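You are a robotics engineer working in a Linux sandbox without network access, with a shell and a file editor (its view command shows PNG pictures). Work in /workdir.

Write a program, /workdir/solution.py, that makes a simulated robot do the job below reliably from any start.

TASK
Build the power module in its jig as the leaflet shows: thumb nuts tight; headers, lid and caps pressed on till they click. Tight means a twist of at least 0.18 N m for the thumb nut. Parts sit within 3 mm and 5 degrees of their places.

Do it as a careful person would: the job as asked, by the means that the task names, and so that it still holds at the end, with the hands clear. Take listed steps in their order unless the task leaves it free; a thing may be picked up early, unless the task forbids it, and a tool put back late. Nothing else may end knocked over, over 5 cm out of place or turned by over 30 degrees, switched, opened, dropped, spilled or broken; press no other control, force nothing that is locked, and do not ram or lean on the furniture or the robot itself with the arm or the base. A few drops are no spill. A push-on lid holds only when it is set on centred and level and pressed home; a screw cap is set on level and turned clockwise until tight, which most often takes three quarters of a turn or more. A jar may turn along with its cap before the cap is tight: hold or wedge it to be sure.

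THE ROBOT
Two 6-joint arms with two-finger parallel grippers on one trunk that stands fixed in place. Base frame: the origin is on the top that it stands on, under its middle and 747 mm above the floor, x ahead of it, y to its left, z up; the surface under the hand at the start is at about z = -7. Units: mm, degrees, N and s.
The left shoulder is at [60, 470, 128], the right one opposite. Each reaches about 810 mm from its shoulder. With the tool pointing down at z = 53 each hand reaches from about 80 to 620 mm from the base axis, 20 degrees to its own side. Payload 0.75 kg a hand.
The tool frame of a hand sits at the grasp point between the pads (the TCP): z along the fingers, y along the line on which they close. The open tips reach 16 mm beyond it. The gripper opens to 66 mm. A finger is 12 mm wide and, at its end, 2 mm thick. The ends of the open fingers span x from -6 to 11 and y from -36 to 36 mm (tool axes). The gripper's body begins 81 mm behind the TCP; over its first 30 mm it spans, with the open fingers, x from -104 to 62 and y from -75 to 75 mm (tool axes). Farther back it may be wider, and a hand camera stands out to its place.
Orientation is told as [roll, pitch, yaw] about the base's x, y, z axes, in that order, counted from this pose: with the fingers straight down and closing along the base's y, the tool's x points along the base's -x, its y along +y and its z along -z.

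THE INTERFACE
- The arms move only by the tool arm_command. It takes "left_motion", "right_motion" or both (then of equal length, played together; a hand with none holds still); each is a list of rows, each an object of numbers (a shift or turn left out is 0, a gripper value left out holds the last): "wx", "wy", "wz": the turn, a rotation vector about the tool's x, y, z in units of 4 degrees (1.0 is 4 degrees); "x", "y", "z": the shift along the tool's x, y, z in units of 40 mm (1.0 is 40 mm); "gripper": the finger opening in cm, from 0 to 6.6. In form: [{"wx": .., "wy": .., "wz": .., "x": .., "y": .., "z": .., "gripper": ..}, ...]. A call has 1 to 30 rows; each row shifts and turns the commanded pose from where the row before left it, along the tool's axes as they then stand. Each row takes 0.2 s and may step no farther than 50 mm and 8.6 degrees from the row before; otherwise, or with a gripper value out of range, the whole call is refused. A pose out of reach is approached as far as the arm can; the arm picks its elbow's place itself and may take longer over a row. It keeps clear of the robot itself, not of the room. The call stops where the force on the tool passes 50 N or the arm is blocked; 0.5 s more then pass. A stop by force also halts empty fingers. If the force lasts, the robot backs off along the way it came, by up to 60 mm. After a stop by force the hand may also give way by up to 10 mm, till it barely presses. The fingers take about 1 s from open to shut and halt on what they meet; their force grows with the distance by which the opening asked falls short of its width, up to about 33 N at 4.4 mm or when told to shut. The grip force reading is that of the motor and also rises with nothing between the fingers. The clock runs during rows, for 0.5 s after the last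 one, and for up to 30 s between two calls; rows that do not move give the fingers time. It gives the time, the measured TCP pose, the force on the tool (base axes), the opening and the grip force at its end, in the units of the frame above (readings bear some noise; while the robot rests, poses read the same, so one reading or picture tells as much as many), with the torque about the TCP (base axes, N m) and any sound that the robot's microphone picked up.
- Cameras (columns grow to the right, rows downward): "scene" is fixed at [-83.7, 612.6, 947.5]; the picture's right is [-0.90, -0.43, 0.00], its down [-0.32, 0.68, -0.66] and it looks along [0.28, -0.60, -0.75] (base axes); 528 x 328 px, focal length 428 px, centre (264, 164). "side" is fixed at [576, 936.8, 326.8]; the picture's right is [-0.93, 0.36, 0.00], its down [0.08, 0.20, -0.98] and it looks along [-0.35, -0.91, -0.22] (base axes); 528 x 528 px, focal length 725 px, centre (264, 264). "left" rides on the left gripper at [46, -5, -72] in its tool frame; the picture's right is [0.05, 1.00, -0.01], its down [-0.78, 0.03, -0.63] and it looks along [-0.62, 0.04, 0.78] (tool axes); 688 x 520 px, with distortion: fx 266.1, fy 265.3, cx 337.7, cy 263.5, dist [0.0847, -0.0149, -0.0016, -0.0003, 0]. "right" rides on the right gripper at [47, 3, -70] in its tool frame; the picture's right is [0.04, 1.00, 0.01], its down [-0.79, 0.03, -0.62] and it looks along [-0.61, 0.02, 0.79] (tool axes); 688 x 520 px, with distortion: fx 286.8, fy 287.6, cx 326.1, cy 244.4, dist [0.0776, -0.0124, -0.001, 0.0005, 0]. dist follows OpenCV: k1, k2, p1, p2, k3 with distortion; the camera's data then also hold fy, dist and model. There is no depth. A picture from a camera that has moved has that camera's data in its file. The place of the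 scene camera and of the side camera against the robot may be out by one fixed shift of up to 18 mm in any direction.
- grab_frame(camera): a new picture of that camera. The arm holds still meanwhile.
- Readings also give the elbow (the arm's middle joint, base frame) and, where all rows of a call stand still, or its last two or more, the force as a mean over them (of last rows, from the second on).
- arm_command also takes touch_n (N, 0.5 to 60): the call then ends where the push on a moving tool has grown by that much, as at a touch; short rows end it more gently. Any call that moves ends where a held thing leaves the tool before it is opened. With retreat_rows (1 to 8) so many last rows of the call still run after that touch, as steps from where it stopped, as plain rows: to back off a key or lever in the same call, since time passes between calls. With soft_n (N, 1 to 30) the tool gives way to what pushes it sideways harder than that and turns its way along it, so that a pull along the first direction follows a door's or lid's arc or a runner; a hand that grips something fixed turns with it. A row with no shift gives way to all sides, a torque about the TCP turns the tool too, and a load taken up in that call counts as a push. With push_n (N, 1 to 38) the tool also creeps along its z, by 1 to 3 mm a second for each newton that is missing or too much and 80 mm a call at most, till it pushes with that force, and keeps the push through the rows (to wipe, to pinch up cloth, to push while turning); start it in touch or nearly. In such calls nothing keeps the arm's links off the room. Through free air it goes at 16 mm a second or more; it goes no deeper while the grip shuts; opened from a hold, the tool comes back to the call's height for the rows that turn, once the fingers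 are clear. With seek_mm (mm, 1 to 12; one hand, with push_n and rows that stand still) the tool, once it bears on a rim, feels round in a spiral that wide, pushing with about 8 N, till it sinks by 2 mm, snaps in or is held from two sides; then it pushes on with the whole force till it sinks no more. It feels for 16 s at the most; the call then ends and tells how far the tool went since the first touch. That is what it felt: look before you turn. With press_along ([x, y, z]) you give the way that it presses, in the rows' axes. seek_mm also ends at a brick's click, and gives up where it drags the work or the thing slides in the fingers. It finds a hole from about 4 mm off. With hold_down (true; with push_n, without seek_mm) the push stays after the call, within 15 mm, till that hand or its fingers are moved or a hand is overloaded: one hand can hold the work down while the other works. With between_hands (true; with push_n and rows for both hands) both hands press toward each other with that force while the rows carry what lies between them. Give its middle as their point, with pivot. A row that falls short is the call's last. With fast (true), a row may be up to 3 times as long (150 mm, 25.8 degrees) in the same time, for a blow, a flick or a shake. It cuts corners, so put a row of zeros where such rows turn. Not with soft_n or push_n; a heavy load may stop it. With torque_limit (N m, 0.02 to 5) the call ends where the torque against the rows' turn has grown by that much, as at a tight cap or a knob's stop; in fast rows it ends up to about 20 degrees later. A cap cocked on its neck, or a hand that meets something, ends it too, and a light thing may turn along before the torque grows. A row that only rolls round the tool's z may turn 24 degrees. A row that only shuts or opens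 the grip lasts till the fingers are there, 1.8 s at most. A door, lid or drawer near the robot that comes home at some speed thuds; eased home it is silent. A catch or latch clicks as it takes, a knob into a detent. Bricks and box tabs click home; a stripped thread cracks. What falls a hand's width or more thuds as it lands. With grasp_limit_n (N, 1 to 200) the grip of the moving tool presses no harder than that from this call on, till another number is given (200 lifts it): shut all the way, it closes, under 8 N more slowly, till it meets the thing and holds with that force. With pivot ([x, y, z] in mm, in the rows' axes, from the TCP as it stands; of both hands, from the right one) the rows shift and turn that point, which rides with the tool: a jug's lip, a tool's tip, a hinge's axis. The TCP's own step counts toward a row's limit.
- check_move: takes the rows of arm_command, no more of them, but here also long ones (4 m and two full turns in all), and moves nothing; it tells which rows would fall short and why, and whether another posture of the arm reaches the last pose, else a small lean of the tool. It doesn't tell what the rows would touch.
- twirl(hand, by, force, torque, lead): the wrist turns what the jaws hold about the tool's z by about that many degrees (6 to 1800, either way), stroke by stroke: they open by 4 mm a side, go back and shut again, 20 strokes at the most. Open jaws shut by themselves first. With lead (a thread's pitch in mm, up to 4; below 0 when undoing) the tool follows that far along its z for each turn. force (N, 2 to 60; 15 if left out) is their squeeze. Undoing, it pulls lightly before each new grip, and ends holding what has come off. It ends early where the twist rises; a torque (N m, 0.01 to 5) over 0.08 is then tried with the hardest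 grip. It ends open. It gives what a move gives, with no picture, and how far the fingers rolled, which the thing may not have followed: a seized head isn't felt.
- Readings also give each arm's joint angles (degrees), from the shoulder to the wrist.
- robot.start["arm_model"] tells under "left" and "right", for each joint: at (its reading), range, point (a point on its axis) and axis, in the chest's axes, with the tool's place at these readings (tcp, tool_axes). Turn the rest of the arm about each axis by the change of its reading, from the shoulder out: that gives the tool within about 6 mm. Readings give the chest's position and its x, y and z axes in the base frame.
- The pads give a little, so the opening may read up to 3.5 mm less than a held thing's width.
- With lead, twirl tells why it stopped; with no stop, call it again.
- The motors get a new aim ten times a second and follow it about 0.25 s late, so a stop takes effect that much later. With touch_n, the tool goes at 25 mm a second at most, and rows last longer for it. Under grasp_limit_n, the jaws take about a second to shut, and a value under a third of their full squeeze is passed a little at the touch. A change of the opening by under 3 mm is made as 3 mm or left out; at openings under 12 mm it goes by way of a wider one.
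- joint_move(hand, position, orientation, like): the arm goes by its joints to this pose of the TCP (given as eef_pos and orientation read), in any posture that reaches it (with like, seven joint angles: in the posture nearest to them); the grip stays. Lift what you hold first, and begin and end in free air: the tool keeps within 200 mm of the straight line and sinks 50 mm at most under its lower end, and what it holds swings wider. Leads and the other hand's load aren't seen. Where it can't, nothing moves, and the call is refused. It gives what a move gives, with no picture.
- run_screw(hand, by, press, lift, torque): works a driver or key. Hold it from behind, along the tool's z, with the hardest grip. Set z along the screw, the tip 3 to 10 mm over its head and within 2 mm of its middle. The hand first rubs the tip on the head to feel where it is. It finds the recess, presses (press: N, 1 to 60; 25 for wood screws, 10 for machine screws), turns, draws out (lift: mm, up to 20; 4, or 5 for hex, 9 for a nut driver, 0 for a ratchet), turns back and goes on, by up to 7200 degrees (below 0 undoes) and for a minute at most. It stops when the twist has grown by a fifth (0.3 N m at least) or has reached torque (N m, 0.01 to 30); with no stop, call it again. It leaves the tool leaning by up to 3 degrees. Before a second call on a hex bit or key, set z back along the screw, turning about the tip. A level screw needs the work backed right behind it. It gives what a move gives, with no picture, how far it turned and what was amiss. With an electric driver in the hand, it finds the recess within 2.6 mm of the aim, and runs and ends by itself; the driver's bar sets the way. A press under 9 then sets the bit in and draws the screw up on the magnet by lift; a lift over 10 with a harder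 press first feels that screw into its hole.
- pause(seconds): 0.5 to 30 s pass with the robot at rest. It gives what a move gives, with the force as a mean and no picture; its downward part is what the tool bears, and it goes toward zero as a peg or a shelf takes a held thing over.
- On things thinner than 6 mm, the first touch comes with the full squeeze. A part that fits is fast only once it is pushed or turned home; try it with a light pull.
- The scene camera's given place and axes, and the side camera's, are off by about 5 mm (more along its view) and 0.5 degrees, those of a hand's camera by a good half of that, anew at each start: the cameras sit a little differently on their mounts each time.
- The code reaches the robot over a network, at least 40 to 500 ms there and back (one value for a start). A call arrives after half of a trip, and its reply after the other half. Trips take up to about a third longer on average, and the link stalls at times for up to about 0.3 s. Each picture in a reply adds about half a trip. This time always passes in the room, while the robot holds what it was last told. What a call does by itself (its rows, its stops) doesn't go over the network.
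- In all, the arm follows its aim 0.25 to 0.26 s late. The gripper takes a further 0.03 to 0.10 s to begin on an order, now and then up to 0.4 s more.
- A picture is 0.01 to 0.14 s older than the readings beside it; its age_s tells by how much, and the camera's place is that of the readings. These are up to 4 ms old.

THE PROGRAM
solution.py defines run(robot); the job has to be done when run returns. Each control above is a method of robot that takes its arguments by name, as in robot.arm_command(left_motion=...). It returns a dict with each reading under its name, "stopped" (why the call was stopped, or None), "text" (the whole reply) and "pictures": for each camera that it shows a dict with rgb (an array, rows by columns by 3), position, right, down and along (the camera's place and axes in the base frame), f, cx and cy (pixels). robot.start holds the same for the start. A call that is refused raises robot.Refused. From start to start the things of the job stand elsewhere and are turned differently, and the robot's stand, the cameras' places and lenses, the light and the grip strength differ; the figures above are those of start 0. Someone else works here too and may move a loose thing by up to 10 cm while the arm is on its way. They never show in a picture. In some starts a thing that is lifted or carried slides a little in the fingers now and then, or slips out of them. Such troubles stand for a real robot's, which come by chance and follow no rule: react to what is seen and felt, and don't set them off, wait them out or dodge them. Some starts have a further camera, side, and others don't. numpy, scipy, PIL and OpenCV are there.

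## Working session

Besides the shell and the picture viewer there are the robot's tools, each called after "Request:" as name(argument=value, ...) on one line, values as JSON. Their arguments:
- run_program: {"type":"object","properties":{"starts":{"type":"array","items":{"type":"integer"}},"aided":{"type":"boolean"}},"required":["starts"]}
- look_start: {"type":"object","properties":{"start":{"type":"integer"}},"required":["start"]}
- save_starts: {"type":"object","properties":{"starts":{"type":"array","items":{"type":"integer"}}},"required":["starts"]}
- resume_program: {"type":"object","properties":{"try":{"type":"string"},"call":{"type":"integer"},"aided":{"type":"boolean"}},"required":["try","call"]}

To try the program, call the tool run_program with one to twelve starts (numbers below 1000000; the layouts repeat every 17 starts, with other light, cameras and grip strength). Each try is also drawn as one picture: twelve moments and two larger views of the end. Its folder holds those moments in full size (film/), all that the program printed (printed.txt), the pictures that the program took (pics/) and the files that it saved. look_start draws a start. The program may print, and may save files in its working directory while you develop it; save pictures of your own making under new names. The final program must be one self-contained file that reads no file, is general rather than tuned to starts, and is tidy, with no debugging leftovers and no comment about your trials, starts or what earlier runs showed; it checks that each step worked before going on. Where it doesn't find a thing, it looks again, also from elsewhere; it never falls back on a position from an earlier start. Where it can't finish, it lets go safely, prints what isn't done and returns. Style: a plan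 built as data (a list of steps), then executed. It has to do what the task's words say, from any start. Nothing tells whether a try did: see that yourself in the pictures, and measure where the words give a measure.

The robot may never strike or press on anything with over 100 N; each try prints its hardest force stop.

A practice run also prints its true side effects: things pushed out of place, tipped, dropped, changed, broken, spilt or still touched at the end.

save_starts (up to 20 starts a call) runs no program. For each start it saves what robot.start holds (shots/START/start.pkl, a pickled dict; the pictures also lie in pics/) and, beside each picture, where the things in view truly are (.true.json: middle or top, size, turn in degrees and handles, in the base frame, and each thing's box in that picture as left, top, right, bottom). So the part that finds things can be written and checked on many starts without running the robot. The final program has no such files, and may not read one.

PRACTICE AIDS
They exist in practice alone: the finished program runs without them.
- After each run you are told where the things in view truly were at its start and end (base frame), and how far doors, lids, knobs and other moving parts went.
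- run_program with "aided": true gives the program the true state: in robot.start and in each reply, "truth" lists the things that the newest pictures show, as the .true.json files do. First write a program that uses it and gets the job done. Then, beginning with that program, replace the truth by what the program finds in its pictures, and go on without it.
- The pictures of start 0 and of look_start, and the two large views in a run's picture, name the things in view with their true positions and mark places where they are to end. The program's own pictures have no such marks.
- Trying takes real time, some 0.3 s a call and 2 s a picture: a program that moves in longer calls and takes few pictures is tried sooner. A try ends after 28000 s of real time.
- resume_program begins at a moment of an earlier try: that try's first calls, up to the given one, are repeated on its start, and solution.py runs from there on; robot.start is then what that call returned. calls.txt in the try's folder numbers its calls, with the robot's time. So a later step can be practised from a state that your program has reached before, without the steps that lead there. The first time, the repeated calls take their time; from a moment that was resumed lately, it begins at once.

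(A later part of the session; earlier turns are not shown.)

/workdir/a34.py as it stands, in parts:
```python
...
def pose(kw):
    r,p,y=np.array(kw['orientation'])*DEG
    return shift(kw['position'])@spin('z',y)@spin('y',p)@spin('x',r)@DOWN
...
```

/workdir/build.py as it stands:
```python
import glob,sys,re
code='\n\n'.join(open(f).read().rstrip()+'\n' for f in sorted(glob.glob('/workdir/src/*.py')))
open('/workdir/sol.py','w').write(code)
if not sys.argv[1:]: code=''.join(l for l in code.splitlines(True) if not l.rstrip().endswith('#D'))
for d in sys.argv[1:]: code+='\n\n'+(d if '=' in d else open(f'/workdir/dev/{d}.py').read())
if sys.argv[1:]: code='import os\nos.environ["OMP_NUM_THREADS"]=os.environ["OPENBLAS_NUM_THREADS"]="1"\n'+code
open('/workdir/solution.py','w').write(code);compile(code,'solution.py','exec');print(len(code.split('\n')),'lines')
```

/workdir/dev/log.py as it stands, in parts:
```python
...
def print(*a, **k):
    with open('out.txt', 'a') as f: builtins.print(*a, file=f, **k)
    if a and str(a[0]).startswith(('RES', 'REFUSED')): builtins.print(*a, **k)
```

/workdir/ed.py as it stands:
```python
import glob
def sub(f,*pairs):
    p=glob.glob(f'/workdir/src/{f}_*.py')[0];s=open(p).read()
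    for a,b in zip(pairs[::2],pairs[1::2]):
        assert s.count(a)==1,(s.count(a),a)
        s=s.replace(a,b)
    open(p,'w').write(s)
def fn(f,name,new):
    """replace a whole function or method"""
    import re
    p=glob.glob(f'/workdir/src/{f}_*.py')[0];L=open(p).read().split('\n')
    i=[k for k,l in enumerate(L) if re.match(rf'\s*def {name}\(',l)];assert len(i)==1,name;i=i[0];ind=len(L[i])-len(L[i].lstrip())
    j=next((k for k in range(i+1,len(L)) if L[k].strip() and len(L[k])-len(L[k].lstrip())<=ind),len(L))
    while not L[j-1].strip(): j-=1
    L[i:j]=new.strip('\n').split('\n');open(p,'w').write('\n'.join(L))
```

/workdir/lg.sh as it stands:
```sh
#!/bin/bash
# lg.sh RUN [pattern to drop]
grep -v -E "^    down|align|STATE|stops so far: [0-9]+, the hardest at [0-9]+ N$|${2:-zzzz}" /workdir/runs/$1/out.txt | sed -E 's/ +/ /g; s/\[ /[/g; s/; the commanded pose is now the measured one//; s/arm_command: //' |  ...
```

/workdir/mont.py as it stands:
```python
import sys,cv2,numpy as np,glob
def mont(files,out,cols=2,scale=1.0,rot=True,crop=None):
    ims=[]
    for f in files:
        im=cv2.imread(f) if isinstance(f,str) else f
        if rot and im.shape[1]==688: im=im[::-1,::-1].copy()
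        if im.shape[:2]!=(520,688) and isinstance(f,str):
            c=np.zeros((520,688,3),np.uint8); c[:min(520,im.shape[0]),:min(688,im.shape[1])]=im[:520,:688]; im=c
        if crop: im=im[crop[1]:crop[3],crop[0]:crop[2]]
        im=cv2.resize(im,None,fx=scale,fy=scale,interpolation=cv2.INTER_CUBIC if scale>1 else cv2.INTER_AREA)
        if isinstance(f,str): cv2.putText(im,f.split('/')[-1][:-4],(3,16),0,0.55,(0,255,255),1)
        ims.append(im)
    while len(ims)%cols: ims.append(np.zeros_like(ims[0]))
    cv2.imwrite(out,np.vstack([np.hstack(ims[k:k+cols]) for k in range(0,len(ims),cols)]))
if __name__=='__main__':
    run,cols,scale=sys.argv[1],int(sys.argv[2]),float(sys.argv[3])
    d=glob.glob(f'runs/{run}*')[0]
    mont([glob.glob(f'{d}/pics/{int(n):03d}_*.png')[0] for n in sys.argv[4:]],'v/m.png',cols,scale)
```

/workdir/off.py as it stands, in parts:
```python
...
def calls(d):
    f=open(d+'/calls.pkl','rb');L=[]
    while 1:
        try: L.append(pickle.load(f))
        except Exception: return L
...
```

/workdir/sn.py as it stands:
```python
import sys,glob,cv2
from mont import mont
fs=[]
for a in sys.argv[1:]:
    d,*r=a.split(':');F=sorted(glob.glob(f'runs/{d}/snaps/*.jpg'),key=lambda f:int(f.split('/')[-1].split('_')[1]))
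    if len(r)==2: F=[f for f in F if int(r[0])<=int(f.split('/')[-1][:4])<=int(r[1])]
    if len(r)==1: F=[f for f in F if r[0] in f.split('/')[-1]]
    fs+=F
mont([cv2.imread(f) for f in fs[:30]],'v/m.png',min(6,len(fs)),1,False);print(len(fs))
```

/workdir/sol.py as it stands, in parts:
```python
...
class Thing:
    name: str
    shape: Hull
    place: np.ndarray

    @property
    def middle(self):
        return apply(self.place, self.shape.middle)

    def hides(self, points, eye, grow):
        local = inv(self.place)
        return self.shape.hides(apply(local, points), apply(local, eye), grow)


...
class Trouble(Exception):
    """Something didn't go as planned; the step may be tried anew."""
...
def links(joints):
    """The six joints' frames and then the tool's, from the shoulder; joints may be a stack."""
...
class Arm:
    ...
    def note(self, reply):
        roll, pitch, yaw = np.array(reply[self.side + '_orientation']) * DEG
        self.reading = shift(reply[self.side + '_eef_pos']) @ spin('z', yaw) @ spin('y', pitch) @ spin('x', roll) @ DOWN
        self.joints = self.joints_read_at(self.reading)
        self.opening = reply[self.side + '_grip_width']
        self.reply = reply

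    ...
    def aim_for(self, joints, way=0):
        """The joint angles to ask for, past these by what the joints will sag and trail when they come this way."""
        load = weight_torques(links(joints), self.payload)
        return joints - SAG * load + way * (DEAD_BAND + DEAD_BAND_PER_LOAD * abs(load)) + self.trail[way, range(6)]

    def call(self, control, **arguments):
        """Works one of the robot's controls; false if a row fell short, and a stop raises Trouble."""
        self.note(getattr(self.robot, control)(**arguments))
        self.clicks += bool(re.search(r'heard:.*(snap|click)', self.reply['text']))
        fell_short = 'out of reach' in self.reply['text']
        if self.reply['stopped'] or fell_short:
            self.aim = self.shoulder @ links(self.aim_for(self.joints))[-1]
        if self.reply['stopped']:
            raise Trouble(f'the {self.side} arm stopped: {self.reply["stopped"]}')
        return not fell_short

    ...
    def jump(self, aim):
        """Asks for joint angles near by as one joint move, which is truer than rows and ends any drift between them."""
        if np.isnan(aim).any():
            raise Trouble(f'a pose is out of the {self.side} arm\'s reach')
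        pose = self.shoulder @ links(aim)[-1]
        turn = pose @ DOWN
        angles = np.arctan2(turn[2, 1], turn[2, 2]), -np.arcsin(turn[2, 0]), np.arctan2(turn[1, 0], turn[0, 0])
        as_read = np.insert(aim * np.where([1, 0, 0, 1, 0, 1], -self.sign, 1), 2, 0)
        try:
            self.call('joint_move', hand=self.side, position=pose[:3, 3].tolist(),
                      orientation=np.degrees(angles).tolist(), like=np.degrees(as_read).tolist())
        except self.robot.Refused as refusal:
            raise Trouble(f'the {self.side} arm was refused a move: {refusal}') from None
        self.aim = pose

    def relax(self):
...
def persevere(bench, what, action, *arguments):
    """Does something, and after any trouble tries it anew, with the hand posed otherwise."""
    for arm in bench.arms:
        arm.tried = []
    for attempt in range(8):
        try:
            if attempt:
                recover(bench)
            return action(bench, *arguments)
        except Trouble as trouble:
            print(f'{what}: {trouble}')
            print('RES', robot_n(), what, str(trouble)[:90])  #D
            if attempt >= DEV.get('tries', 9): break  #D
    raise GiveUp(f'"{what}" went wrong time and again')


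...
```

```bash
cd /workdir && cat > /tmp/e1.py <<'E'
from ed import *
sub(40,'''        """Works one of the robot's controls; false if a row fell short, and a stop raises Trouble."""
        self.note(getattr(self.robot, control)(**arguments))
''','''        """Works one of the robot's controls; false if a row fell short. A stop or a refusal raises Trouble."""
        try:
            self.note(getattr(self.robot, control)(**arguments))
        except self.robot.Refused as refusal:
            self.aim = self.resting_aim
            raise Trouble(f'the {self.side} arm was refused a move: {refusal}') from None
''','''            self.aim = self.shoulder @ links(self.aim_for(self.joints))[-1]
''','''            self.aim = self.resting_aim
''','''    def call(self, control''','''    @property
    def resting_aim(self):
        """The pose that the robot is being asked for, as told by where the arm rests."""
        return self.shoulder @ links(self.aim_for(self.joints))[-1]

    def call(self, control''','''        try:
            self.call('joint_move', hand=self.side, position=pose[:3, 3].tolist(),
                      orientation=np.degrees(angles).tolist(), like=np.degrees(as_read).tolist())
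        except self.robot.Refused as refusal:
            raise Trouble(f'the {self.side} arm was refused a move: {refusal}') from None
''','''        self.call('joint_move', hand=self.side, position=pose[:3, 3].tolist(),
                  orientation=np.degrees(angles).tolist(), like=np.degrees(as_read).tolist())
''')
sub(90,'''    """Does something, and after any trouble tries it anew, with the hand posed otherwise."""''','''    """Does something; after any trouble, or a reckoning with no result, tries it anew with the hand posed otherwise."""''',
'''        except Trouble as trouble:
''','''        except (Trouble, ValueError, IndexError, cv2.error) as trouble:
            if not isinstance(trouble, Trouble): print('RES', traceback.format_exc())  #D
''')
E
cat dev/main.py dev/state.py; PYTHONPATH=. python3 /tmp/e1.py && python3 build.py log state main "DEV.update(tries=6)"
```

```text
def run(robot):
    global ROBOT
    start = int(os.getcwd().split('start')[-1].split('_')[0])
    k = 0
    try:
        if robot.start['clock'] > 5:
            bench, headers, *k = resume(robot, {start: FROM[start][:2]}); k = FROM[start][2] if len(FROM[start]) > 2 else k[0]
            bench.shapes = {name: model(kind.model, bench.scale) for name, kind in KINDS.items()}
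            for p in bench.parts: p.shape = bench.shapes[p.name]
            if 'patch' in DEV:
                for a in bench.arms: a.note(robot.start); a.relax()
                exec(DEV['patch'], globals(), dict(bench=bench, step=make_plan(headers)[k]))
        else:
            robot = ROBOT = Logged(robot)
            bench = Bench(robot)
            headers = [s.name for s in persevere(bench, 'get ready', get_ready) if 'header' in s.name][::2]
            print('RES', ''.join(h[0] for h in headers), 'missing', bench.missing(GOOD_FIT), 'scale %.3f' % bench.scale)
        plan = make_plan(headers)
        for k in range(k, min(len(plan), DEV.get('until', 99))):
            step = plan[k]; DEV['step'] = step.name
            if step.name.split()[-1] in DEV.get('skip', ()): continue
            save_state(bench, headers, k); print('==', k, step, step.seat)
            persevere(bench, step, step.action, step)
        save_state(bench, headers, k + 1)
        withdraw(bench)
        print('RES done', robot_n(), ROBOT.clock, 'cpu', round(time.process_time()))
    except GiveUp as e: print('RES gave up at', k, e)
    except Exception: print('RES crash', traceback.format_exc()[-900:])
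DEV = {}
U6 = np.array([1, 1, 1, DEG, DEG, DEG])
def robot_n(): return '#%d' % ROBOT.n
def _state(self): return {k: v for k, v in self.__dict__.items() if k != 'robot'}
def draw(p, items, k=2, camera=None, others=()):
    im = cv2.resize(p.rgb[..., ::-1], None, fx=k, fy=k, interpolation=cv2.INTER_CUBIC)
    return im
def snap(tag, p, shape, place, camera=None, size=260, others=()):
    u = visible_edges(View(p, p.camera if camera is None else camera), shape, place, others)[1]
    with open('fits.pkl', 'ab') as f: pickle.dump((tag, getattr(p, 'n', 0), p.arm.side, place, p.camera if camera is None else camera, DEV.get('step')), f)
    if not len(u): return
    c = (u.min(0) + u.max(0)) / 2; r = np.ptp(u, axis=0).max() * .6 + 25; k = size / 2 / r
    M = np.array([[-k, 0, size / 2 + k * c[0]], [0, -k, size / 2 + k * c[1]]])
    im = cv2.warpAffine(np.ascontiguousarray(p.rgb[..., ::-1]), M, (size, size), flags=cv2.INTER_CUBIC)
    for q in u @ M[:, :2].T + M[:, 2]: cv2.circle(im, tuple(np.rint(q * 16).astype(int)), 9, (255, 0, 255), -1, cv2.LINE_AA, 4)
    cv2.putText(im, '%d %s' % (ROBOT.n, tag), (3, 14), 0, .5, (0, 255, 255))
    os.makedirs('snaps', exist_ok=True); cv2.imwrite('snaps/%04d_%d_%s.jpg' % (ROBOT.n, len(os.listdir('snaps')), tag), im, [1, 92])
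class _P(pickle.Pickler):
    def persistent_id(self, o):
        if o is ROBOT: return 'ROBOT'
        if isinstance(o, type) and globals().get(o.__name__) is o and o.__module__ == Arm.__module__: return o.__name__
class _U(pickle.Unpickler):
    def persistent_load(self, k): return globals()[k]
def save_state(*things):
    with open('state_%04d.pkl' % ROBOT.n, 'wb') as f: _P(f).dump(things)
    print('STATE', ROBOT.n, 'clock', ROBOT.clock, 'cpu', round(time.process_time()))
def load_state(path):
    ROBOT.n = int(path[-8:-4])
    return _U(open('/workdir/' + path, 'rb')).load()
def resume(robot, table):
    global ROBOT
    ROBOT = Logged(robot); start = int(os.getcwd().split('start')[-1].split('_')[0]); DEV['start'] = start
    d, n = table[start]
    return load_state('runs/%s_start%d/state_%04d.pkl' % (d, start, n))
def odd(r): return ' | '.join(l for l in r['text'].split('\n') if l and not l.startswith(('left', 'right', 'chest')))

_photo = Arm.photograph
def _ph(self):
    p = DEV["picture"] = _photo(self); p.n = ROBOT.n
    return p
Arm.photograph = _ph
2112 lines
```

Request:
run_program(starts=[39,40,41,44,45,46,47,48,50,52,1003,1011])

```text
start 39: the program ran to its end; ended at 1437 s after 1041 calls; force stops 0; side effects: none; picture: runs/025_start39/film.png
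truly, at the start (base frame, mm): copper base plate middle [153.0, 259.0, 14.0], turned -79.0 degrees; module housing middle [266.0, 357.0, 12.0], turned 10.0 degrees; chip substrate middle [446.0, -242.0, 22.0], turned -97.0 degrees; chip substrate middle [213.0, -151.0, 16.0], turned -168.0 degrees; chip substrate middle [456.0, -385.0, 16.0], turned 132.0 degrees; thumb nut middle [311.0, -292.0, 17.0], turned 18.0 degrees; thumb nut middle [357.0, -449.0, 11.0], turned 97.0 degrees; blue signal header middle [182.0, -405.0, 2.0], turned 121.0 degrees; yellow signal header middle [500.0, -218.0, 7.0], turned 67.0 degrees; green signal header middle [221.0, -90.0, 2.0], turned 21.0 degrees; module lid middle [269.0, 125.0, 5.0], turned -165.0 degrees; terminal cap middle [365.0, -8.0, 5.0], turned 79.0 degrees; terminal cap middle [433.0, 38.0, 5.0], turned 34.0 degrees; terminal cap middle [426.0, -11.0, 5.0], turned 50.0 degrees; leaflet middle [588.0, 68.0, 131.0], turned -79.0 degrees
truly, at the end (base frame, mm): copper base plate middle [269.0, -14.0, 25.0], turned -75.0 degrees; module housing middle [269.0, -14.0, 34.0], turned -75.0 degrees; chip substrate middle [275.0, -13.0, 45.0], turned -75.0 degrees; chip substrate middle [267.0, 21.0, 45.0], turned -75.0 degrees; chip substrate middle [284.0, -45.0, 45.0], turned -75.0 degrees; thumb nut middle [287.0, -82.0, 50.0], turned -1.0 degrees; thumb nut middle [251.0, 55.0, 50.0], turned -70.0 degrees; blue signal header middle [241.0, 14.0, 47.0], turned -74.0 degrees; yellow signal header middle [249.0, -19.0, 47.0], turned -75.0 degrees; green signal header middle [258.0, -52.0, 47.0], turned 105.0 degrees; module lid middle [275.0, -13.0, 43.0], turned -75.0 degrees; terminal cap middle [274.0, 23.0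, 59.0], turned -174.0 degrees; terminal cap middle [291.0, -43.0, 59.0], turned -20.0 degrees; terminal cap middle [282.0, -11.0, 59.0], turned 150.0 degrees
RES byg missing [] scale 0.986
RES #166 set in the nut the nut is not where it was
RES done #1041 1437.2 cpu 77

start 40: the program ran to its end; ended at 1823 s after 1025 calls; force stops 0; side effects: none; picture: runs/025_start40/film.png
truly, at the start (base frame, mm): copper base plate middle [235.0, 263.0, 9.0], turned -84.0 degrees; module housing middle [398.0, 97.0, 0.0], turned -133.0 degrees; chip substrate middle [273.0, -333.0, 16.0], turned 147.0 degrees; chip substrate middle [142.0, -331.0, 10.0], turned 158.0 degrees; chip substrate middle [561.0, -256.0, 10.0], turned -43.0 degrees; thumb nut middle [505.0, -250.0, 5.0], turned 12.0 degrees; thumb nut middle [373.0, -148.0, 11.0], turned 105.0 degrees; blue signal header middle [422.0, -432.0, -3.0], turned -96.0 degrees; green signal header middle [431.0, -389.0, -3.0], turned -18.0 degrees; yellow signal header middle [138.0, -150.0, -3.0], turned -61.0 degrees; module lid middle [316.0, 267.0, 7.0], turned 110.0 degrees; terminal cap middle [148.0, -45.0, 0.0], turned -67.0 degrees; terminal cap middle [394.0, -73.0, 0.0], turned -25.0 degrees; terminal cap middle [392.0, -255.0, 5.0], turned 12.0 degrees; leaflet middle [598.0, 23.0, 126.0], turned -84.0 degrees
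truly, at the end (base frame, mm): copper base plate middle [277.0, 16.0, 18.0], turned 94.0 degrees; module housing middle [277.0, 16.0, 27.0], turned -86.0 degrees; chip substrate middle [281.0, 49.0, 37.0], turned -86.0 degrees; chip substrate middle [283.0, 17.0, 37.0], turned -86.0 degrees; chip substrate middle [286.0, -15.0, 37.0], turned -86.0 degrees; thumb nut middle [282.0, -51.0, 42.0], turned 131.0 degrees; thumb nut middle [272.0, 83.0, 42.0], turned 163.0 degrees; blue signal header middle [256.0, 47.0, 40.0], turned -86.0 degrees; green signal header middle [258.0, 15.0, 40.0], turned 95.0 degrees; yellow signal header middle [261.0, -17.0, 40.0], turned 95.0 degrees; module lid middle [283.0, 17.0, 35.0], turned -86.0 degrees; terminal cap middle [291.0, 17.0, 51.0], turned 66.0 degrees; terminal cap middle [288.0, 49.0, 51.0], turned 51.0 degrees; terminal cap middle [293.0, -15.0, 51.0], turned 53.0 degrees
RES bgy missing [] scale 0.932
RES #538 set in the substrate the substrate is not where it was
RES done #1025 1822.3 cpu 71

start 41: the program ran to its end; ended at 1275 s after 732 calls; force stops 0; side effects: none; picture: runs/025_start41/film.png
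truly, at the start (base frame, mm): copper base plate middle [209.0, 337.0, 11.0], turned -85.0 degrees; module housing middle [296.0, 280.0, 14.0], turned -79.0 degrees; chip substrate middle [362.0, 110.0, 12.0], turned -98.0 degrees; chip substrate middle [278.0, -189.0, 18.0], turned 52.0 degrees; chip substrate middle [265.0, -253.0, 18.0], turned 174.0 degrees; thumb nut middle [446.0, -130.0, 13.0], turned -76.0 degrees; thumb nut middle [390.0, -17.0, 7.0], turned 94.0 degrees; blue signal header middle [203.0, 31.0, -1.0], turned 118.0 degrees; green signal header middle [285.0, -87.0, -1.0], turned 149.0 degrees; yellow signal header middle [336.0, -370.0, -1.0], turned 142.0 degrees; module lid middle [363.0, 424.0, 8.0], turned -156.0 degrees; terminal cap middle [573.0, -105.0, 2.0], turned 162.0 degrees; terminal cap middle [217.0, -35.0, 2.0], turned -64.0 degrees; terminal cap middle [415.0, -229.0, 7.0], turned -178.0 degrees; leaflet middle [585.0, 136.0, 128.0], turned -84.0 degrees
truly, at the end (base frame, mm): copper base plate middle [282.0, 68.0, 20.0], turned -83.0 degrees; module housing middle [282.0, 67.0, 30.0], turned -83.0 degrees; chip substrate middle [284.0, 100.0, 40.0], turned -83.0 degrees; chip substrate middle [288.0, 68.0, 40.0], turned -83.0 degrees; chip substrate middle [288.0, 44.0, 41.0], turned -43.0 degrees; thumb nut middle [290.0, 0.0, 44.0], turned 92.0 degrees; thumb nut middle [274.0, 135.0, 44.0], turned -17.0 degrees; blue signal header middle [203.0, 31.0, -1.0], turned 118.0 degrees; green signal header middle [285.0, -87.0, -1.0], turned 149.0 degrees; yellow signal header middle [336.0, -370.0, -1.0], turned 142.0 degrees; module lid middle [363.0, 424.0, 8.0], turned -156.0 degrees; terminal cap middle [573.0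, -105.0, 2.0], turned 162.0 degrees; terminal cap middle [217.0, -35.0, 2.0], turned -64.0 degrees; terminal cap middle [415.0, -229.0, 7.0], turned -178.0 degrees; leaflet middle [585.0, 136.0, 128.0], turned -84.0 degrees
RES bgy missing [] scale 0.945
RES #577 set in the substrate the substrate is not on its seat
RES gave up at 8 no substrate was found

start 44: the program ran to its end; ended at 1636 s after 983 calls; force stops 0; side effects: none; picture: runs/025_start44/film.png
truly, at the start (base frame, mm): copper base plate middle [321.0, 318.0, 13.0], turned -96.0 degrees; module housing middle [232.0, 279.0, 9.0], turned -99.0 degrees; chip substrate middle [391.0, -228.0, 19.0], turned -50.0 degrees; chip substrate middle [122.0, -13.0, 14.0], turned 34.0 degrees; chip substrate middle [228.0, -373.0, 14.0], turned 26.0 degrees; thumb nut middle [230.0, -200.0, 15.0], turned -86.0 degrees; thumb nut middle [531.0, -304.0, 9.0], turned 150.0 degrees; blue signal header middle [473.0, -76.0, 0.0], turned -118.0 degrees; green signal header middle [358.0, -372.0, 0.0], turned -105.0 degrees; yellow signal header middle [231.0, -142.0, 6.0], turned 25.0 degrees; module lid middle [415.0, 58.0, 4.0], turned 61.0 degrees; terminal cap middle [153.0, -117.0, 3.0], turned 177.0 degrees; terminal cap middle [414.0, -63.0, 3.0], turned 132.0 degrees; terminal cap middle [525.0, -255.0, 3.0], turned -15.0 degrees; leaflet middle [623.0, 15.0, 129.0], turned -100.0 degrees
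truly, at the end (base frame, mm): copper base plate middle [286.0, 53.0, 22.0], turned -99.0 degrees; module housing middle [286.0, 54.0, 31.0], turned -99.0 degrees; chip substrate middle [292.0, 53.0, 41.0], turned -99.0 degrees; chip substrate middle [287.0, 22.0, 41.0], turned -99.0 degrees; thumb nut middle [296.0, 120.0, 45.0], turned -85.0 degrees; thumb nut middle [276.0, -12.0, 45.0], turned -71.0 degrees; blue signal header middle [272.0, 89.0, 43.0], turned 82.0 degrees; green signal header middle [267.0, 57.0, 43.0], turned 81.0 degrees; yellow signal header middle [262.0, 26.0, 43.0], turned -99.0 degrees; module lid middle [292.0, 53.0, 39.0], turned -98.0 degrees; terminal cap middle [299.0, 52.0, 54.0], turned 85.0 degrees; terminal cap middle [305.0, 84.0, 54.0], turned -141.0 degrees; terminal cap middle [294.0, 21.0, 54.0], turned 33.0 degrees
RES bgy missing [] scale 0.929
RES #930 set in the cap the cap is not where it was
RES done #983 1635.7 cpu 68

start 45: the program ran to its end; ended at 1617 s after 1018 calls; force stops 0; side effects: none; picture: runs/025_start45/film.png
truly, at the start (base frame, mm): copper base plate middle [84.0, 260.0, 10.0], turned -68.0 degrees; module housing middle [20.0, 187.0, 5.0], turned 127.0 degrees; chip substrate middle [328.0, -45.0, 12.0], turned 4.0 degrees; chip substrate middle [141.0, -131.0, 12.0], turned -119.0 degrees; chip substrate middle [389.0, -210.0, 18.0], turned -76.0 degrees; thumb nut middle [69.0, -183.0, 7.0], turned 17.0 degrees; thumb nut middle [308.0, 131.0, 7.0], turned 29.0 degrees; blue signal header middle [141.0, -262.0, -2.0], turned 44.0 degrees; yellow signal header middle [330.0, -343.0, 3.0], turned -133.0 degrees; green signal header middle [99.0, -268.0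, -2.0], turned -5.0 degrees; module lid middle [324.0, 22.0, 2.0], turned 18.0 degrees; terminal cap middle [354.0, -94.0, 1.0], turned 21.0 degrees; terminal cap middle [311.0, -124.0, 1.0], turned 46.0 degrees; terminal cap middle [387.0, -49.0, 1.0], turned 13.0 degrees; leaflet middle [500.0, 50.0, 127.0], turned -79.0 degrees
truly, at the end (base frame, mm): copper base plate middle [183.0, 6.0, 20.0], turned -77.0 degrees; module housing middle [183.0, 5.0, 29.0], turned -77.0 degrees; chip substrate middle [183.0, 38.0, 39.0], turned -77.0 degrees; chip substrate middle [190.0, 7.0, 39.0], turned -77.0 degrees; chip substrate middle [197.0, -25.0, 39.0], turned -77.0 degrees; thumb nut middle [198.0, -61.0, 44.0], turned 141.0 degrees; thumb nut middle [168.0, 72.0, 44.0], turned -136.0 degrees; blue signal header middle [157.0, 33.0, 42.0], turned -76.0 degrees; yellow signal header middle [165.0, 1.0, 42.0], turned -77.0 degrees; green signal header middle [172.0, -31.0, 42.0], turned -76.0 degrees; module lid middle [189.0, 7.0, 38.0], turned -77.0 degrees; terminal cap middle [197.0, 8.0, 54.0], turned -77.0 degrees; terminal cap middle [190.0, 40.0, 54.0], turned 12.0 degrees; terminal cap middle [204.0, -23.0, 54.0], turned -73.0 degrees
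RES byg missing [] scale 0.950
RES #821 set in the lid the lid is not where it was
RES done #1018 1616.7 cpu 61

start 46: the program ran to its end; ended at 1559 s after 998 calls; force stops 0; side effects: none; picture: runs/025_start46/film.png
truly, at the start (base frame, mm): copper base plate middle [220.0, 260.0, 9.0], turned -75.0 degrees; module housing middle [280.0, 130.0, 5.0], turned -174.0 degrees; chip substrate middle [233.0, -414.0, 12.0], turned -22.0 degrees; chip substrate middle [413.0, -5.0, 12.0], turned -39.0 degrees; chip substrate middle [389.0, -290.0, 17.0], turned 21.0 degrees; thumb nut middle [522.0, -412.0, 6.0], turned 114.0 degrees; thumb nut middle [297.0, -406.0, 6.0], turned 65.0 degrees; blue signal header middle [208.0, -55.0, -3.0], turned -61.0 degrees; green signal header middle [282.0, -317.0, 3.0], turned -138.0 degrees; yellow signal header middle [482.0, -18.0, -3.0], turned -174.0 degrees; module lid middle [449.0, 340.0, 4.0], turned -40.0 degrees; terminal cap middle [476.0, 39.0, 0.0], turned 23.0 degrees; terminal cap middle [213.0, -1.0, 0.0], turned -13.0 degrees; terminal cap middle [379.0, -240.0, 6.0], turned 22.0 degrees; leaflet middle [611.0, 1.0, 126.0], turned -81.0 degrees
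truly, at the end (base frame, mm): copper base plate middle [306.0, -16.0, 20.0], turned -80.0 degrees; module housing middle [306.0, -16.0, 30.0], turned -80.0 degrees; chip substrate middle [318.0, -48.0, 40.0], turned -80.0 degrees; chip substrate middle [306.0, 18.0, 40.0], turned -80.0 degrees; chip substrate middle [312.0, -15.0, 40.0], turned -80.0 degrees; thumb nut middle [318.0, -86.0, 45.0], turned 40.0 degrees; thumb nut middle [294.0, 54.0, 45.0], turned -91.0 degrees; blue signal header middle [280.0, 14.0, 43.0], turned 100.0 degrees; green signal header middle [286.0, -20.0, 43.0], turned 99.0 degrees; yellow signal header middle [292.0, -53.0, 43.0], turned 101.0 degrees; module lid middle [312.0, -15.0, 38.0], turned -79.0 degrees; terminal cap middle [320.0, -14.0, 55.0], turned -18.0 degrees; terminal cap middle [314.0, 20.0, 55.0], turned -23.0 degrees; terminal cap middle [326.0, -47.0, 55.0], turned 107.0 degrees
RES bgy missing [] scale 0.989
RES #203 set in the nut the right arm stopped: stopped in row 7 (right hand): the held thing left the tool; the co
RES #552 set in the substrate the substrate is not where it was
RES done #998 1558.5 cpu 67

start 47: the program ran to its end; ended at 1482 s after 1034 calls; force stops 0; side effects: none; picture: runs/025_start47/film.png
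truly, at the start (base frame, mm): copper base plate middle [247.0, 354.0, 11.0], turned -101.0 degrees; module housing middle [332.0, 163.0, 6.0], turned -102.0 degrees; chip substrate middle [198.0, -124.0, 19.0], turned -35.0 degrees; chip substrate middle [271.0, -315.0, 17.0], turned -70.0 degrees; chip substrate middle [54.0, -162.0, 13.0], turned 85.0 degrees; thumb nut middle [404.0, 19.0, 8.0], turned -108.0 degrees; thumb nut middle [217.0, -213.0, 14.0], turned -57.0 degrees; blue signal header middle [370.0, -287.0, 5.0], turned -47.0 degrees; green signal header middle [340.0, -166.0, 5.0], turned 73.0 degrees; yellow signal header middle [347.0, -92.0, 5.0], turned 152.0 degrees; module lid middle [402.0, 419.0, 7.0], turned 71.0 degrees; terminal cap middle [162.0, -159.0, 8.0], turned 176.0 degrees; terminal cap middle [440.0, -181.0, 2.0], turned -119.0 degrees; terminal cap middle [106.0, -110.0, 2.0], turned 5.0 degrees; leaflet middle [572.0, 56.0, 128.0], turned -90.0 degrees
truly, at the end (base frame, mm): copper base plate middle [241.0, 80.0, 22.0], turned -93.0 degrees; module housing middle [241.0, 80.0, 32.0], turned -93.0 degrees; chip substrate middle [249.0, 113.0, 42.0], turned -93.0 degrees; chip substrate middle [246.0, 44.0, 42.0], turned -93.0 degrees; chip substrate middle [248.0, 79.0, 42.0], turned -93.0 degrees; thumb nut middle [245.0, 152.0, 47.0], turned 82.0 degrees; thumb nut middle [237.0, 9.0, 47.0], turned -20.0 degrees; blue signal header middle [223.0, 115.0, 45.0], turned 87.0 degrees; green signal header middle [221.0, 81.0, 45.0], turned -92.0 degrees; yellow signal header middle [219.0, 46.0, 45.0], turned -92.0 degrees; module lid middle [247.0, 79.0, 40.0], turned -92.0 degrees; terminal cap middle [256.0, 78.0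, 57.0], turned -36.0 degrees; terminal cap middle [254.0, 44.0, 57.0], turned -79.0 degrees; terminal cap middle [257.0, 113.0, 57.0], turned 50.0 degrees
RES bgy missing [] scale 0.996
RES #161 set in the nut the nut is not where it was
RES done #1034 1481.8 cpu 64

start 48: the program ran to its end; ended at 1484 s after 1039 calls; force stops 0; side effects: none; picture: runs/025_start48/film.png
truly, at the start (base frame, mm): copper base plate middle [308.0, 360.0, 15.0], turned -98.0 degrees; module housing middle [448.0, 369.0, 21.0], turned 151.0 degrees; chip substrate middle [225.0, 93.0, 17.0], turned -23.0 degrees; chip substrate middle [242.0, -73.0, 23.0], turned 103.0 degrees; chip substrate middle [530.0, -246.0, 17.0], turned -60.0 degrees; thumb nut middle [335.0, -153.0, 18.0], turned 105.0 degrees; thumb nut middle [118.0, -125.0, 12.0], turned -66.0 degrees; blue signal header middle [351.0, -104.0, 9.0], turned -125.0 degrees; green signal header middle [490.0, 83.0, 3.0], turned 33.0 degrees; yellow signal header middle [228.0, -365.0, 3.0], turned 92.0 degrees; module lid middle [407.0, 155.0, 8.0], turned -56.0 degrees; terminal cap middle [331.0, -276.0, 12.0], turned 99.0 degrees; terminal cap middle [200.0, -96.0, 12.0], turned -95.0 degrees; terminal cap middle [196.0, -143.0, 12.0], turned 149.0 degrees; leaflet middle [633.0, 103.0, 132.0], turned -95.0 degrees
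truly, at the end (base frame, mm): copper base plate middle [298.0, 88.0, 26.0], turned -98.0 degrees; module housing middle [297.0, 88.0, 36.0], turned -98.0 degrees; chip substrate middle [299.0, 53.0, 46.0], turned -98.0 degrees; chip substrate middle [308.0, 122.0, 46.0], turned -98.0 degrees; chip substrate middle [304.0, 87.0, 46.0], turned -98.0 degrees; thumb nut middle [307.0, 159.0, 51.0], turned 55.0 degrees; thumb nut middle [287.0, 18.0, 51.0], turned 100.0 degrees; blue signal header middle [282.0, 125.0, 49.0], turned 82.0 degrees; green signal header middle [277.0, 91.0, 49.0], turned 81.0 degrees; yellow signal header middle [273.0, 57.0, 49.0], turned 83.0 degrees; module lid middle [303.0, 87.0, 44.0], turned -98.0 degrees; terminal cap middle [307.0, 52.0, 61.0], turned 76.0 degrees; terminal cap middle [316.0, 120.0, 61.0], turned -74.0 degrees; terminal cap middle [312.0, 86.0, 61.0], turned -76.0 degrees
RES bgy missing ['substrate'] scale 0.993
RES done #1039 1484.2 cpu 66

start 50: the program ran to its end; ended at 1433 s after 990 calls; force stops 0; side effects: none; picture: runs/025_start50/film.png
truly, at the start (base frame, mm): copper base plate middle [211.0, 394.0, 7.0], turned -74.0 degrees; module housing middle [471.0, 451.0, 2.0], turned 66.0 degrees; chip substrate middle [403.0, 71.0, 8.0], turned -45.0 degrees; chip substrate middle [550.0, -283.0, 8.0], turned -173.0 degrees; chip substrate middle [119.0, -129.0, 8.0], turned 173.0 degrees; thumb nut middle [322.0, -183.0, 9.0], turned -166.0 degrees; thumb nut middle [205.0, -304.0, 3.0], turned -79.0 degrees; blue signal header middle [372.0, -62.0, 0.0], turned 179.0 degrees; green signal header middle [539.0, -116.0, -5.0], turned 79.0 degrees; yellow signal header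 middle [364.0, 130.0, -5.0], turned 20.0 degrees; module lid middle [56.0, 153.0, -2.0], turned 69.0 degrees; terminal cap middle [165.0, 23.0, -2.0], turned 90.0 degrees; terminal cap middle [352.0, -122.0, 3.0], turned 135.0 degrees; terminal cap middle [285.0, -27.0, -2.0], turned 99.0 degrees; leaflet middle [599.0, 138.0, 124.0], turned -83.0 degrees
truly, at the end (base frame, mm): copper base plate middle [283.0, 107.0, 16.0], turned -83.0 degrees; module housing middle [283.0, 107.0, 25.0], turned -83.0 degrees; chip substrate middle [286.0, 139.0, 35.0], turned -83.0 degrees; chip substrate middle [293.0, 76.0, 35.0], turned -83.0 degrees; chip substrate middle [289.0, 107.0, 35.0], turned -83.0 degrees; thumb nut middle [276.0, 174.0, 40.0], turned 19.0 degrees; thumb nut middle [291.0, 41.0, 40.0], turned 56.0 degrees; blue signal header middle [261.0, 137.0, 37.0], turned 97.0 degrees; green signal header middle [265.0, 105.0, 37.0], turned 98.0 degrees; yellow signal header middle [268.0, 73.0, 37.0], turned -84.0 degrees; module lid middle [289.0, 108.0, 33.0], turned -83.0 degrees; terminal cap middle [296.0, 108.0, 49.0], turned 53.0 degrees; terminal cap middle [301.0, 77.0, 49.0], turned -170.0 degrees; terminal cap middle [294.0, 140.0, 49.0], turned -65.0 degrees; leaflet middle [599.0, 138.0, 124.0], turned -83.0 degrees
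RES bgy missing [] scale 0.931
RES no click #791 yellow header 0.1
RES done #990 1433.1 cpu 57

start 52: the program ran to its end; ended at 1700 s after 1046 calls; force stops 0; side effects: none; picture: runs/025_start52/film.png
truly, at the start (base frame, mm): copper base plate middle [166.0, 255.0, 8.0], turned -83.0 degrees; module housing middle [294.0, 347.0, 8.0], turned -144.0 degrees; chip substrate middle [377.0, -435.0, 11.0], turned -149.0 degrees; chip substrate middle [203.0, -156.0, 11.0], turned 18.0 degrees; chip substrate middle [546.0, -315.0, 11.0], turned -78.0 degrees; thumb nut middle [339.0, -60.0, 6.0], turned 117.0 degrees; thumb nut middle [68.0, -174.0, 6.0], turned 81.0 degrees; blue signal header middle [427.0, -44.0, -4.0], turned 68.0 degrees; green signal header middle [430.0, -440.0, -4.0], turned 52.0 degrees; yellow signal header middle [220.0, -257.0, 2.0], turned -107.0 degrees; module lid middle [391.0, 71.0, 0.0], turned -174.0 degrees; terminal cap middle [465.0, -309.0, 0.0], turned 158.0 degrees; terminal cap middle [354.0, -251.0, 6.0], turned -26.0 degrees; terminal cap middle [31.0, -296.0, 0.0], turned 52.0 degrees; leaflet middle [567.0, 5.0, 125.0], turned -88.0 degrees
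truly, at the end (base frame, mm): copper base plate middle [229.0, -16.0, 19.0], turned -87.0 degrees; module housing middle [229.0, -16.0, 29.0], turned -87.0 degrees; chip substrate middle [237.0, -49.0, 40.0], turned -87.0 degrees; chip substrate middle [234.0, 19.0, 40.0], turned -87.0 degrees; chip substrate middle [236.0, -15.0, 40.0], turned -87.0 degrees; thumb nut middle [226.0, 56.0, 45.0], turned -127.0 degrees; thumb nut middle [232.0, -87.0, 45.0], turned -133.0 degrees; blue signal header middle [207.0, 17.0, 42.0], turned 94.0 degrees; green signal header middle [209.0, -17.0, 42.0], turned 92.0 degrees; yellow signal header middle [210.0, -51.0, 42.0], turned -87.0 degrees; module lid middle [235.0, -16.0, 38.0], turned -87.0 degrees; terminal cap middle [245.0, -49.0, 55.0], turned -128.0 degrees; terminal cap middle [242.0, 19.0, 55.0], turned 83.0 degrees; terminal cap middle [244.0, -15.0, 55.0], turned 170.0 degrees
RES bgy missing [] scale 0.998
RES #133 set in the housing the housing is not where it was
RES done #1046 1699.6 cpu 64

start 1003: the program ran to its end; ended at 9 s after 10 calls; force stops 0; side effects: none; picture: runs/025_start1003/film.png
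truly, at the start (base frame, mm): copper base plate middle [313.0, 196.0, 8.0], turned -92.0 degrees; module housing middle [199.0, 226.0, 7.0], turned 132.0 degrees; chip substrate middle [437.0, -349.0, 10.0], turned 180.0 degrees; chip substrate middle [300.0, -266.0, 16.0], turned -151.0 degrees; chip substrate middle [194.0, -453.0, 13.0], turned -127.0 degrees; thumb nut middle [427.0, -471.0, 5.0], turned -18.0 degrees; thumb nut middle [386.0, -217.0, 5.0], turned -141.0 degrees; blue signal header middle [40.0, -145.0, -4.0], turned 38.0 degrees; green signal header middle [306.0, -328.0, 2.0], turned 152.0 degrees; yellow signal header middle [0.0, -193.0, -4.0], turned 30.0 degrees; module lid middle [448.0, 82.0, 4.0], turned -96.0 degrees; terminal cap middle [59.0, -305.0, -1.0], turned -160.0 degrees; terminal cap middle [163.0, -97.0, -1.0], turned -75.0 degrees; terminal cap middle [75.0, -53.0, -1.0], turned -23.0 degrees; leaflet middle [573.0, -106.0, 125.0], turned -102.0 degrees
truly, at the end (base frame, mm): copper base plate middle [313.0, 196.0, 8.0], turned -92.0 degrees; module housing middle [199.0, 226.0, 7.0], turned 132.0 degrees; chip substrate middle [437.0, -349.0, 10.0], turned 180.0 degrees; chip substrate middle [300.0, -266.0, 16.0], turned -151.0 degrees; chip substrate middle [194.0, -453.0, 13.0], turned -127.0 degrees; thumb nut middle [427.0, -471.0, 5.0], turned -18.0 degrees; thumb nut middle [386.0, -217.0, 5.0], turned -141.0 degrees; blue signal header middle [40.0, -145.0, -4.0], turned 38.0 degrees; green signal header middle [306.0, -328.0, 2.0], turned 152.0 degrees; yellow signal header middle [0.0, -193.0, -4.0], turned 30.0 degrees; module lid middle [448.0, 82.0, 4.0], turned -96.0 degrees; terminal cap middle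 [59.0, -305.0, -1.0], turned -160.0 degrees; terminal cap middle [163.0, -97.0, -1.0], turned -75.0 degrees; terminal cap middle [75.0, -53.0, -1.0], turned -23.0 degrees; leaflet middle [573.0, -106.0, 125.0], turned -102.0 degrees
  count = int((abs(goal - start) / DEG / [4, 4, 5, 12, 10, 15]).max()) + 2
            ~~~^^^^^^^^^^^^^^^^^^^^^^^^^^^^^^^^^^^^^^^^^^^^^^^^^^^^^^^^^
ValueError: cannot convert float NaN to integer

RES #8 get ready cannot convert float NaN to integer
RES Traceback (most recent call last):
  File "solution.py", line 1988, in persevere
    return action(bench, *arguments)
  File "solution.py", line 1973, in get_ready
    pictures = look_round(bench)
  File "solution.py", line 1312, in look_round
    jig, picture = find_jig(bench)
                   ~~~~~~~~^^^^^^^
  File "solution.py", line 1242, in find_jig
    picture = look_down(bench, arm, np.array([x, y, bench.top]), distance)
  File "solution.py", line 1219, in look_down
    bench.travel(arm, postures[np.argmin(2 * angle_between(eyes - target, Z) + abs(postures - arm.joints).max(1))])
    ~~~~~~~~~~~~^^^^^^^^^^^^^^^^^^^^^^^^^^^^^^^^^^^^^^^^^^^^^^^^^^^^^^^^^^^^^^^^^^^^^^^^^^^^^^^^^^^^^^^^^^^^^^^^^^^
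  File "solution.py", line 930, in travel
    knots = self.route(arm, arm.joints, goal)
  File "solution.py", line 899, in route
    count = int((abs(goal - start) / DEG / [4, 4, 5, 12, 10, 15]).max()) + 2
            ~~~^^^^^^^^^^^^^^^^^^^^^^^^^^^^^^^^^^^^^^^^^^^^^^^^^^^^^^^^^
ValueError: cannot convert float NaN to integer

RES #9 get ready cannot convert float NaN to integer
RES Traceback (most recent call last):
  File "solution.py", line 1988, in persevere
    return action(bench, *arguments)
  File "solution.py", line 1973, in get_ready
    pictures = look_round(bench)
  File "solution.py", line 1312, in look_round
    jig, picture = find_jig(bench)
                   ~~~~~~~~^^^^^^^
  File "solution.py", line 1242, in find_jig
    picture = look_down(bench, arm, np.array([x, y, bench.top]), distance)
  File "solution.py", line 1219, in look_down
    bench.travel(arm, postures[np.argmin(2 * angle_between(eyes - target, Z) + abs(postures - arm.joints).max(1))])
    ~~~~~~~~~~~~^^^^^^^^^^^^^^^^^^^^^^^^^^^^^^^^^^^^^^^^^^^^^^^^^^^^^^^^^^^^^^^^^^^^^^^^^^^^^^^^^^^^^^^^^^^^^^^^^^^
  File "solution.py", line 930, in travel
    knots = self.route(arm, arm.joints, goal)
  File "solution.py", line 899, in route
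    count = int((abs(goal - start) / DEG / [4, 4, 5, 12, 10, 15]).max()) + 2
            ~~~^^^^^^^^^^^^^^^^^^^^^^^^^^^^^^^^^^^^^^^^^^^^^^^^^^^^^^^^^
ValueError: cannot convert float NaN to integer

RES #10 get ready cannot convert float NaN to integer
RES gave up at 0 "get ready" went wrong time and again

start 1011: the program ran to its end; ended at 1474 s after 1049 calls; force stops 0; side effects: none; picture: runs/025_start1011/film.png
truly, at the start (base frame, mm): copper base plate middle [287.0, 339.0, 15.0], turned -96.0 degrees; module housing middle [448.0, 403.0, 15.0], turned -52.0 degrees; chip substrate middle [367.0, -36.0, 17.0], turned 70.0 degrees; chip substrate middle [292.0, -307.0, 23.0], turned -90.0 degrees; chip substrate middle [536.0, -197.0, 17.0], turned 9.0 degrees; thumb nut middle [384.0, -226.0, 18.0], turned 46.0 degrees; thumb nut middle [374.0, 68.0, 12.0], turned 98.0 degrees; blue signal header middle [210.0, -395.0, 3.0], turned 169.0 degrees; green signal header middle [255.0, -382.0, 3.0], turned -138.0 degrees; yellow signal header middle [145.0, -227.0, 3.0], turned 119.0 degrees; module lid middle [258.0, 183.0, 14.0], turned 82.0 degrees; terminal cap middle [370.0, 15.0, 6.0], turned 51.0 degrees; terminal cap middle [437.0, -41.0, 6.0], turned 153.0 degrees; terminal cap middle [167.0, 30.0, 6.0], turned -145.0 degrees; leaflet middle [594.0, 76.0, 131.0], turned -95.0 degrees
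truly, at the end (base frame, mm): copper base plate middle [289.0, 62.0, 25.0], turned -97.0 degrees; module housing middle [289.0, 62.0, 35.0], turned -97.0 degrees; chip substrate middle [299.0, 94.0, 45.0], turned -97.0 degrees; chip substrate middle [291.0, 28.0, 45.0], turned -97.0 degrees; chip substrate middle [295.0, 61.0, 45.0], turned -97.0 degrees; thumb nut middle [280.0, -8.0, 50.0], turned -40.0 degrees; thumb nut middle [298.0, 132.0, 50.0], turned -179.0 degrees; blue signal header middle [273.0, 98.0, 48.0], turned -97.0 degrees; green signal header middle [269.0, 64.0, 48.0], turned -97.0 degrees; yellow signal header middle [265.0, 31.0, 48.0], turned -96.0 degrees; module lid middle [295.0, 61.0, 43.0], turned -97.0 degrees; terminal cap middle [307.0, 93.0, 60.0], turned -127.0 degrees; terminal cap middle [298.0, 27.0, 60.0], turned 128.0 degrees; terminal cap middle [303.0, 60.0, 60.0], turned -85.0 degrees
RES bgy missing [] scale 0.981
RES #172 set in the nut the right arm stopped: stopped in row 20 (right hand): the held thing left the tool; the c
RES #183 set in the nut the nut is not where it was
RES #590 set in the substrate the right arm stopped: stopped in row 5 (right hand): the held thing left the tool; the co
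RES done #1049 1473.5 cpu 67
```

```bash
cd /workdir && python3 - <<'E'
from off import *
L=calls('runs/025_start1003')
print(L[0][2]['text'])
for c in L[1:6]: print(c[0],c[1],{k:v for k,v in c[2].items() if 'eef' in k or 'joint' in k})
E
./lg.sh 025_start41 | tail -42; python3 sn.py 025_start41:540:600
```

```text
clock: 0.0
left_eef_pos: [287.7, -8.0, 213.9]
left_orientation: [1.2, 0.6, -0.6]
left_wrist_force: [0.2, -2.8, 0.9]
left_moment: [0.14, 0.04, 0.01]
left_grip_width: 65.9
left_gripper_force: 0.0
left_joint angles: [64.5, 49.2, 0.0, 14.1, 0.1, 118.0, 63.9]
left_elbow: [175.0, 230.0, 279.0]
right_eef_pos: [386.5, -458.3, 243.6]
right_orientation: [-0.1, 1.2, 0.0]
right_wrist_force: [0.0, 0.3, 0.3]
right_moment: [0.01, -0.04, -0.02]
right_grip_width: 65.9
right_gripper_force: 0.1
right_joint angles: [2.1, -5.4, 0.0, 93.3, -0.1, 93.3, 2.0]
right_elbow: [91.0, -468.9, 432.1]
chest position: [-0.1, 0.3, 128.1]
chest axes: [[1.0, 0.0, 0.0], [0.0, 1.0, 0.0], [0.0, 0.0, 1.0]]
grab_frame {'camera': 'left'} {}
grab_frame {'camera': 'right'} {}
joint_move {'hand': 'right', 'position': [388.19233473569517, -458.2410129944512, 253.44778544510456], 'orientation': [-0.036110973829716606, -0.6080407448420054, 0.0003079931261770131], 'like': [2.0341539309342465, -6.148645477643141, 0.0, 92.24301650702706, -0.05776283833784956, 93.29925106913345, 2.0304080852880295]} {'left_eef_pos': [287.6, -7.7, 213.8], 'left_joint angles': [64.5, 49.1, 0.0, 14.3, 0.1, 118.0, 63.9], 'right_eef_pos': [386.2, -458.3, 244.4], 'right_joint angles': [2.1, -5.4, 0.0, 93.1, -0.1, 93.6, 2.0]}
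arm_command {'right_motion': [{'x': 0.39833648858010945, 'y': -0.18529993322688512, 'z': -0.16515417923582235, 'wx': -0.012186805817504467, 'wy': -0.6508040541798426, 'wz': -0.027292649153792124}, {'x': 0.0013387484520421822, 'y': -0.000553926240715441, 'z': -0.0005399064806816511, 'wx': 1.0580468853167128e-06, 'wy': -0.002528435883664646, 'wz': -7.691585639521514e-08}, {'x': 0.34469066937955406, 'y': -0.1351582216470689, 'z': -0.12197752970122408, 'wx': 0.011863795325175145, 'wy': -0.6456698330340221, 'wz': -0.0002848277447531999}, {'x': 0.0}]} {'left_eef_pos': [287.7, -7.9, 213.9], 'left_joint angles': [64.5, 49.2, 0.0, 14.1, 0.1, 118.0, 63.9], 'right_eef_pos': [359.3, -469.2, 257.9], 'right_joint angles': [0.1, -14.0, 0.0, 99.5, 0.1, 90.2, 0.1], "right joints allow a turn about the tool's z of": [170.0, -170.0]}
joint_move {'hand': 'right', 'position': [361.0622289219248, -469.19715321357495, 267.0471877067883], 'orientation': [0.10146380373176733, -6.104283785102273, -0.0001156056641965375], 'like': [0.030530271730984954, -14.664812399477233, 0.0, 98.49140842353536, 0.09820502689305975, 90.0690669935441, 0.030590540891506715]} {'left_eef_pos': [287.8, -8.0, 213.9], 'left_joint angles': [64.5, 49.2, 0.0, 14.1, 0.1, 118.0, 63.9], 'right_eef_pos': [359.2, -469.0, 257.9], 'right_joint angles': [0.1, -14.0, 0.0, 99.5, 0.1, 90.2, 0.1]}
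 seat substrate #462 0.7 68 [0.67 0.65 1.64 0.32 -0.39 -0.16]
== 7 set in the substrate (0.0, 6.5, 4)
 inspect substrate #467 0.91 2 [0.3 -0.27 -0.92 -0.33 0.29 0.25]
 grasp right 4.7 True leans [8, 8] [280.63 -192.85 17.29] [292.14 64.45 21.53]
 last look #469 0.88 [-0.03 0.83 0.73 0.3 0.37 0.04]
 gripped #474 9.8 of 11.2 33.5 [-0.32 -0.33 1.51 0.16 -0.41 -0.2 ]
 in hand #477 0.93 103 [-0.55 -0.02 -0.16] [0.04 0.12 -0.13]
 at #486 [0.06 0.65 12.53 0.05 -0.12 0.17] [-0.3, 0.9, 3.1] -0.0
 at #487 [-0.01 0.4 7.63 0.05 -0.12 0.21] [-0.9, 1.6, 2.8] 0.1
 at #488 [-0.1 0.65 2.73 0.05 -0.12 0.24] [-0.5, 1.0, 3.2] 0.2
 at #489 [-0.34 0.89 0.82 0.11 -0.05 0.26] [2.9, 9.3, 9.3] 2.5
 seat substrate #497 0.78 68 [-0.69 0.62 1.37 0.4 1.26 0.08]
== 8 set in the substrate (34.5, 6.5, 4)
 inspect substrate #501 0.85 2 [-0.16 -0.48 0.09 0.45 0.43 -0.07]
 grasp right 4.2 True leans [0, 0] [267.76 -255.63 18.05] [295.99 32.06 21.53]
 last look #503 0.85 [0.26 0.25 0.49 -0.23 0.04 -0.1 ]
 gripped #508 9.8 of 11.2 33.1 [0.4 0.3 0.91 -0.01 -0. -0.21]
 in hand #511 0.56 89 [6.29 3.5 3.8 ] [-4.75 2.39 0.3 ]
 at #518 [0.63 -0.01 12.46 -0.15 0.11 0.01] [-1.0, -1.4, 2.3] -1.1
 at #519 [-0.76 0.5 11.37 0. 0.43 0.12] [2.4, 5.6, 7.6] 2.8
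 at #521 [-2.1 -0.46 10.58 0. 0.43 0.22] [-0.6, 0.1, 5.2] wiggled
 at #522 [-2.46 -0.21 10.38 0.03 0.57 0.22] [1.7, 5.7, 11.3] 6.8
 at #524 [-2.52 -0.15 10.12 0.23 0.46 0.14] [-7.0, -8.2, 1.9] wiggled
 at #525 [-3.53 1.29 9.79 0.19 0.9 0.03] [5.6, 12.8, 8.6] wiggled
 in hand #528 0.49 108 [5.09 0.73 3.4 ] [0.4 1.07 0.34]
 at #539 [1.85 1.4 11.4 -0.29 -0.15 -0.29] [0.0, 1.5, 2.8] -2.1
 at #540 [1.6 1.89 7.7 -0.26 -0.01 -0.27] [-1.0, 1.1, 3.9] -0.8
 at #541 [0.12 2.29 7.36 0. 0.5 -0.15] [3.6, 8.5, 10.4] 3.8
 at #543 [0.36 3.3 7.01 0.25 0.31 -0.43] [-5.5, -7.7, 4.3] wiggled
 at #544 [0.14 2.86 6.83 0.3 0.22 -0.23] [-6.2, -9.5, 2.9] wiggled
 in hand #547 0.58 117 [6.39 1.7 5.39] [-2.34 3.3 -1.03]
 at #558 [-0.1 0.86 13.03 -0.17 0.08 0.2 ] [0.2, 1.7, 3.4] 0.1
 at #559 [-0.12 0.72 8.63 -0.17 0.08 0.23] [-0.3, 0.9, 3.9] 0.7
 at #560 [0.17 0.64 3.83 -0.17 0.08 0.28] [0.5, 2.5, 7.0] 0.9
 at #561 [-0.66 1.2 3.37 -0.06 0.27 0.37] [2.7, 6.0, 12.6] 5.4
 at #563 [-0.38 1.71 2.91 0.14 0.17 -0.09] [3.1, 5.3, 6.2] wiggled
 at #564 [-2.09 -0.9 -1.16 0.14 0.17 0.34] [-4.2, -4.8, 1.0] wiggled
set in the substrate: the substrate is not on its seat
RES #577 set in the substrate the substrate is not on its seat
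 spot warm [288.41 102.05 4.58] substrate 0.39
 spot warm [283.23 59.75 4.58] substrate 0.38
RES gave up at 8 no substrate was found
5
```

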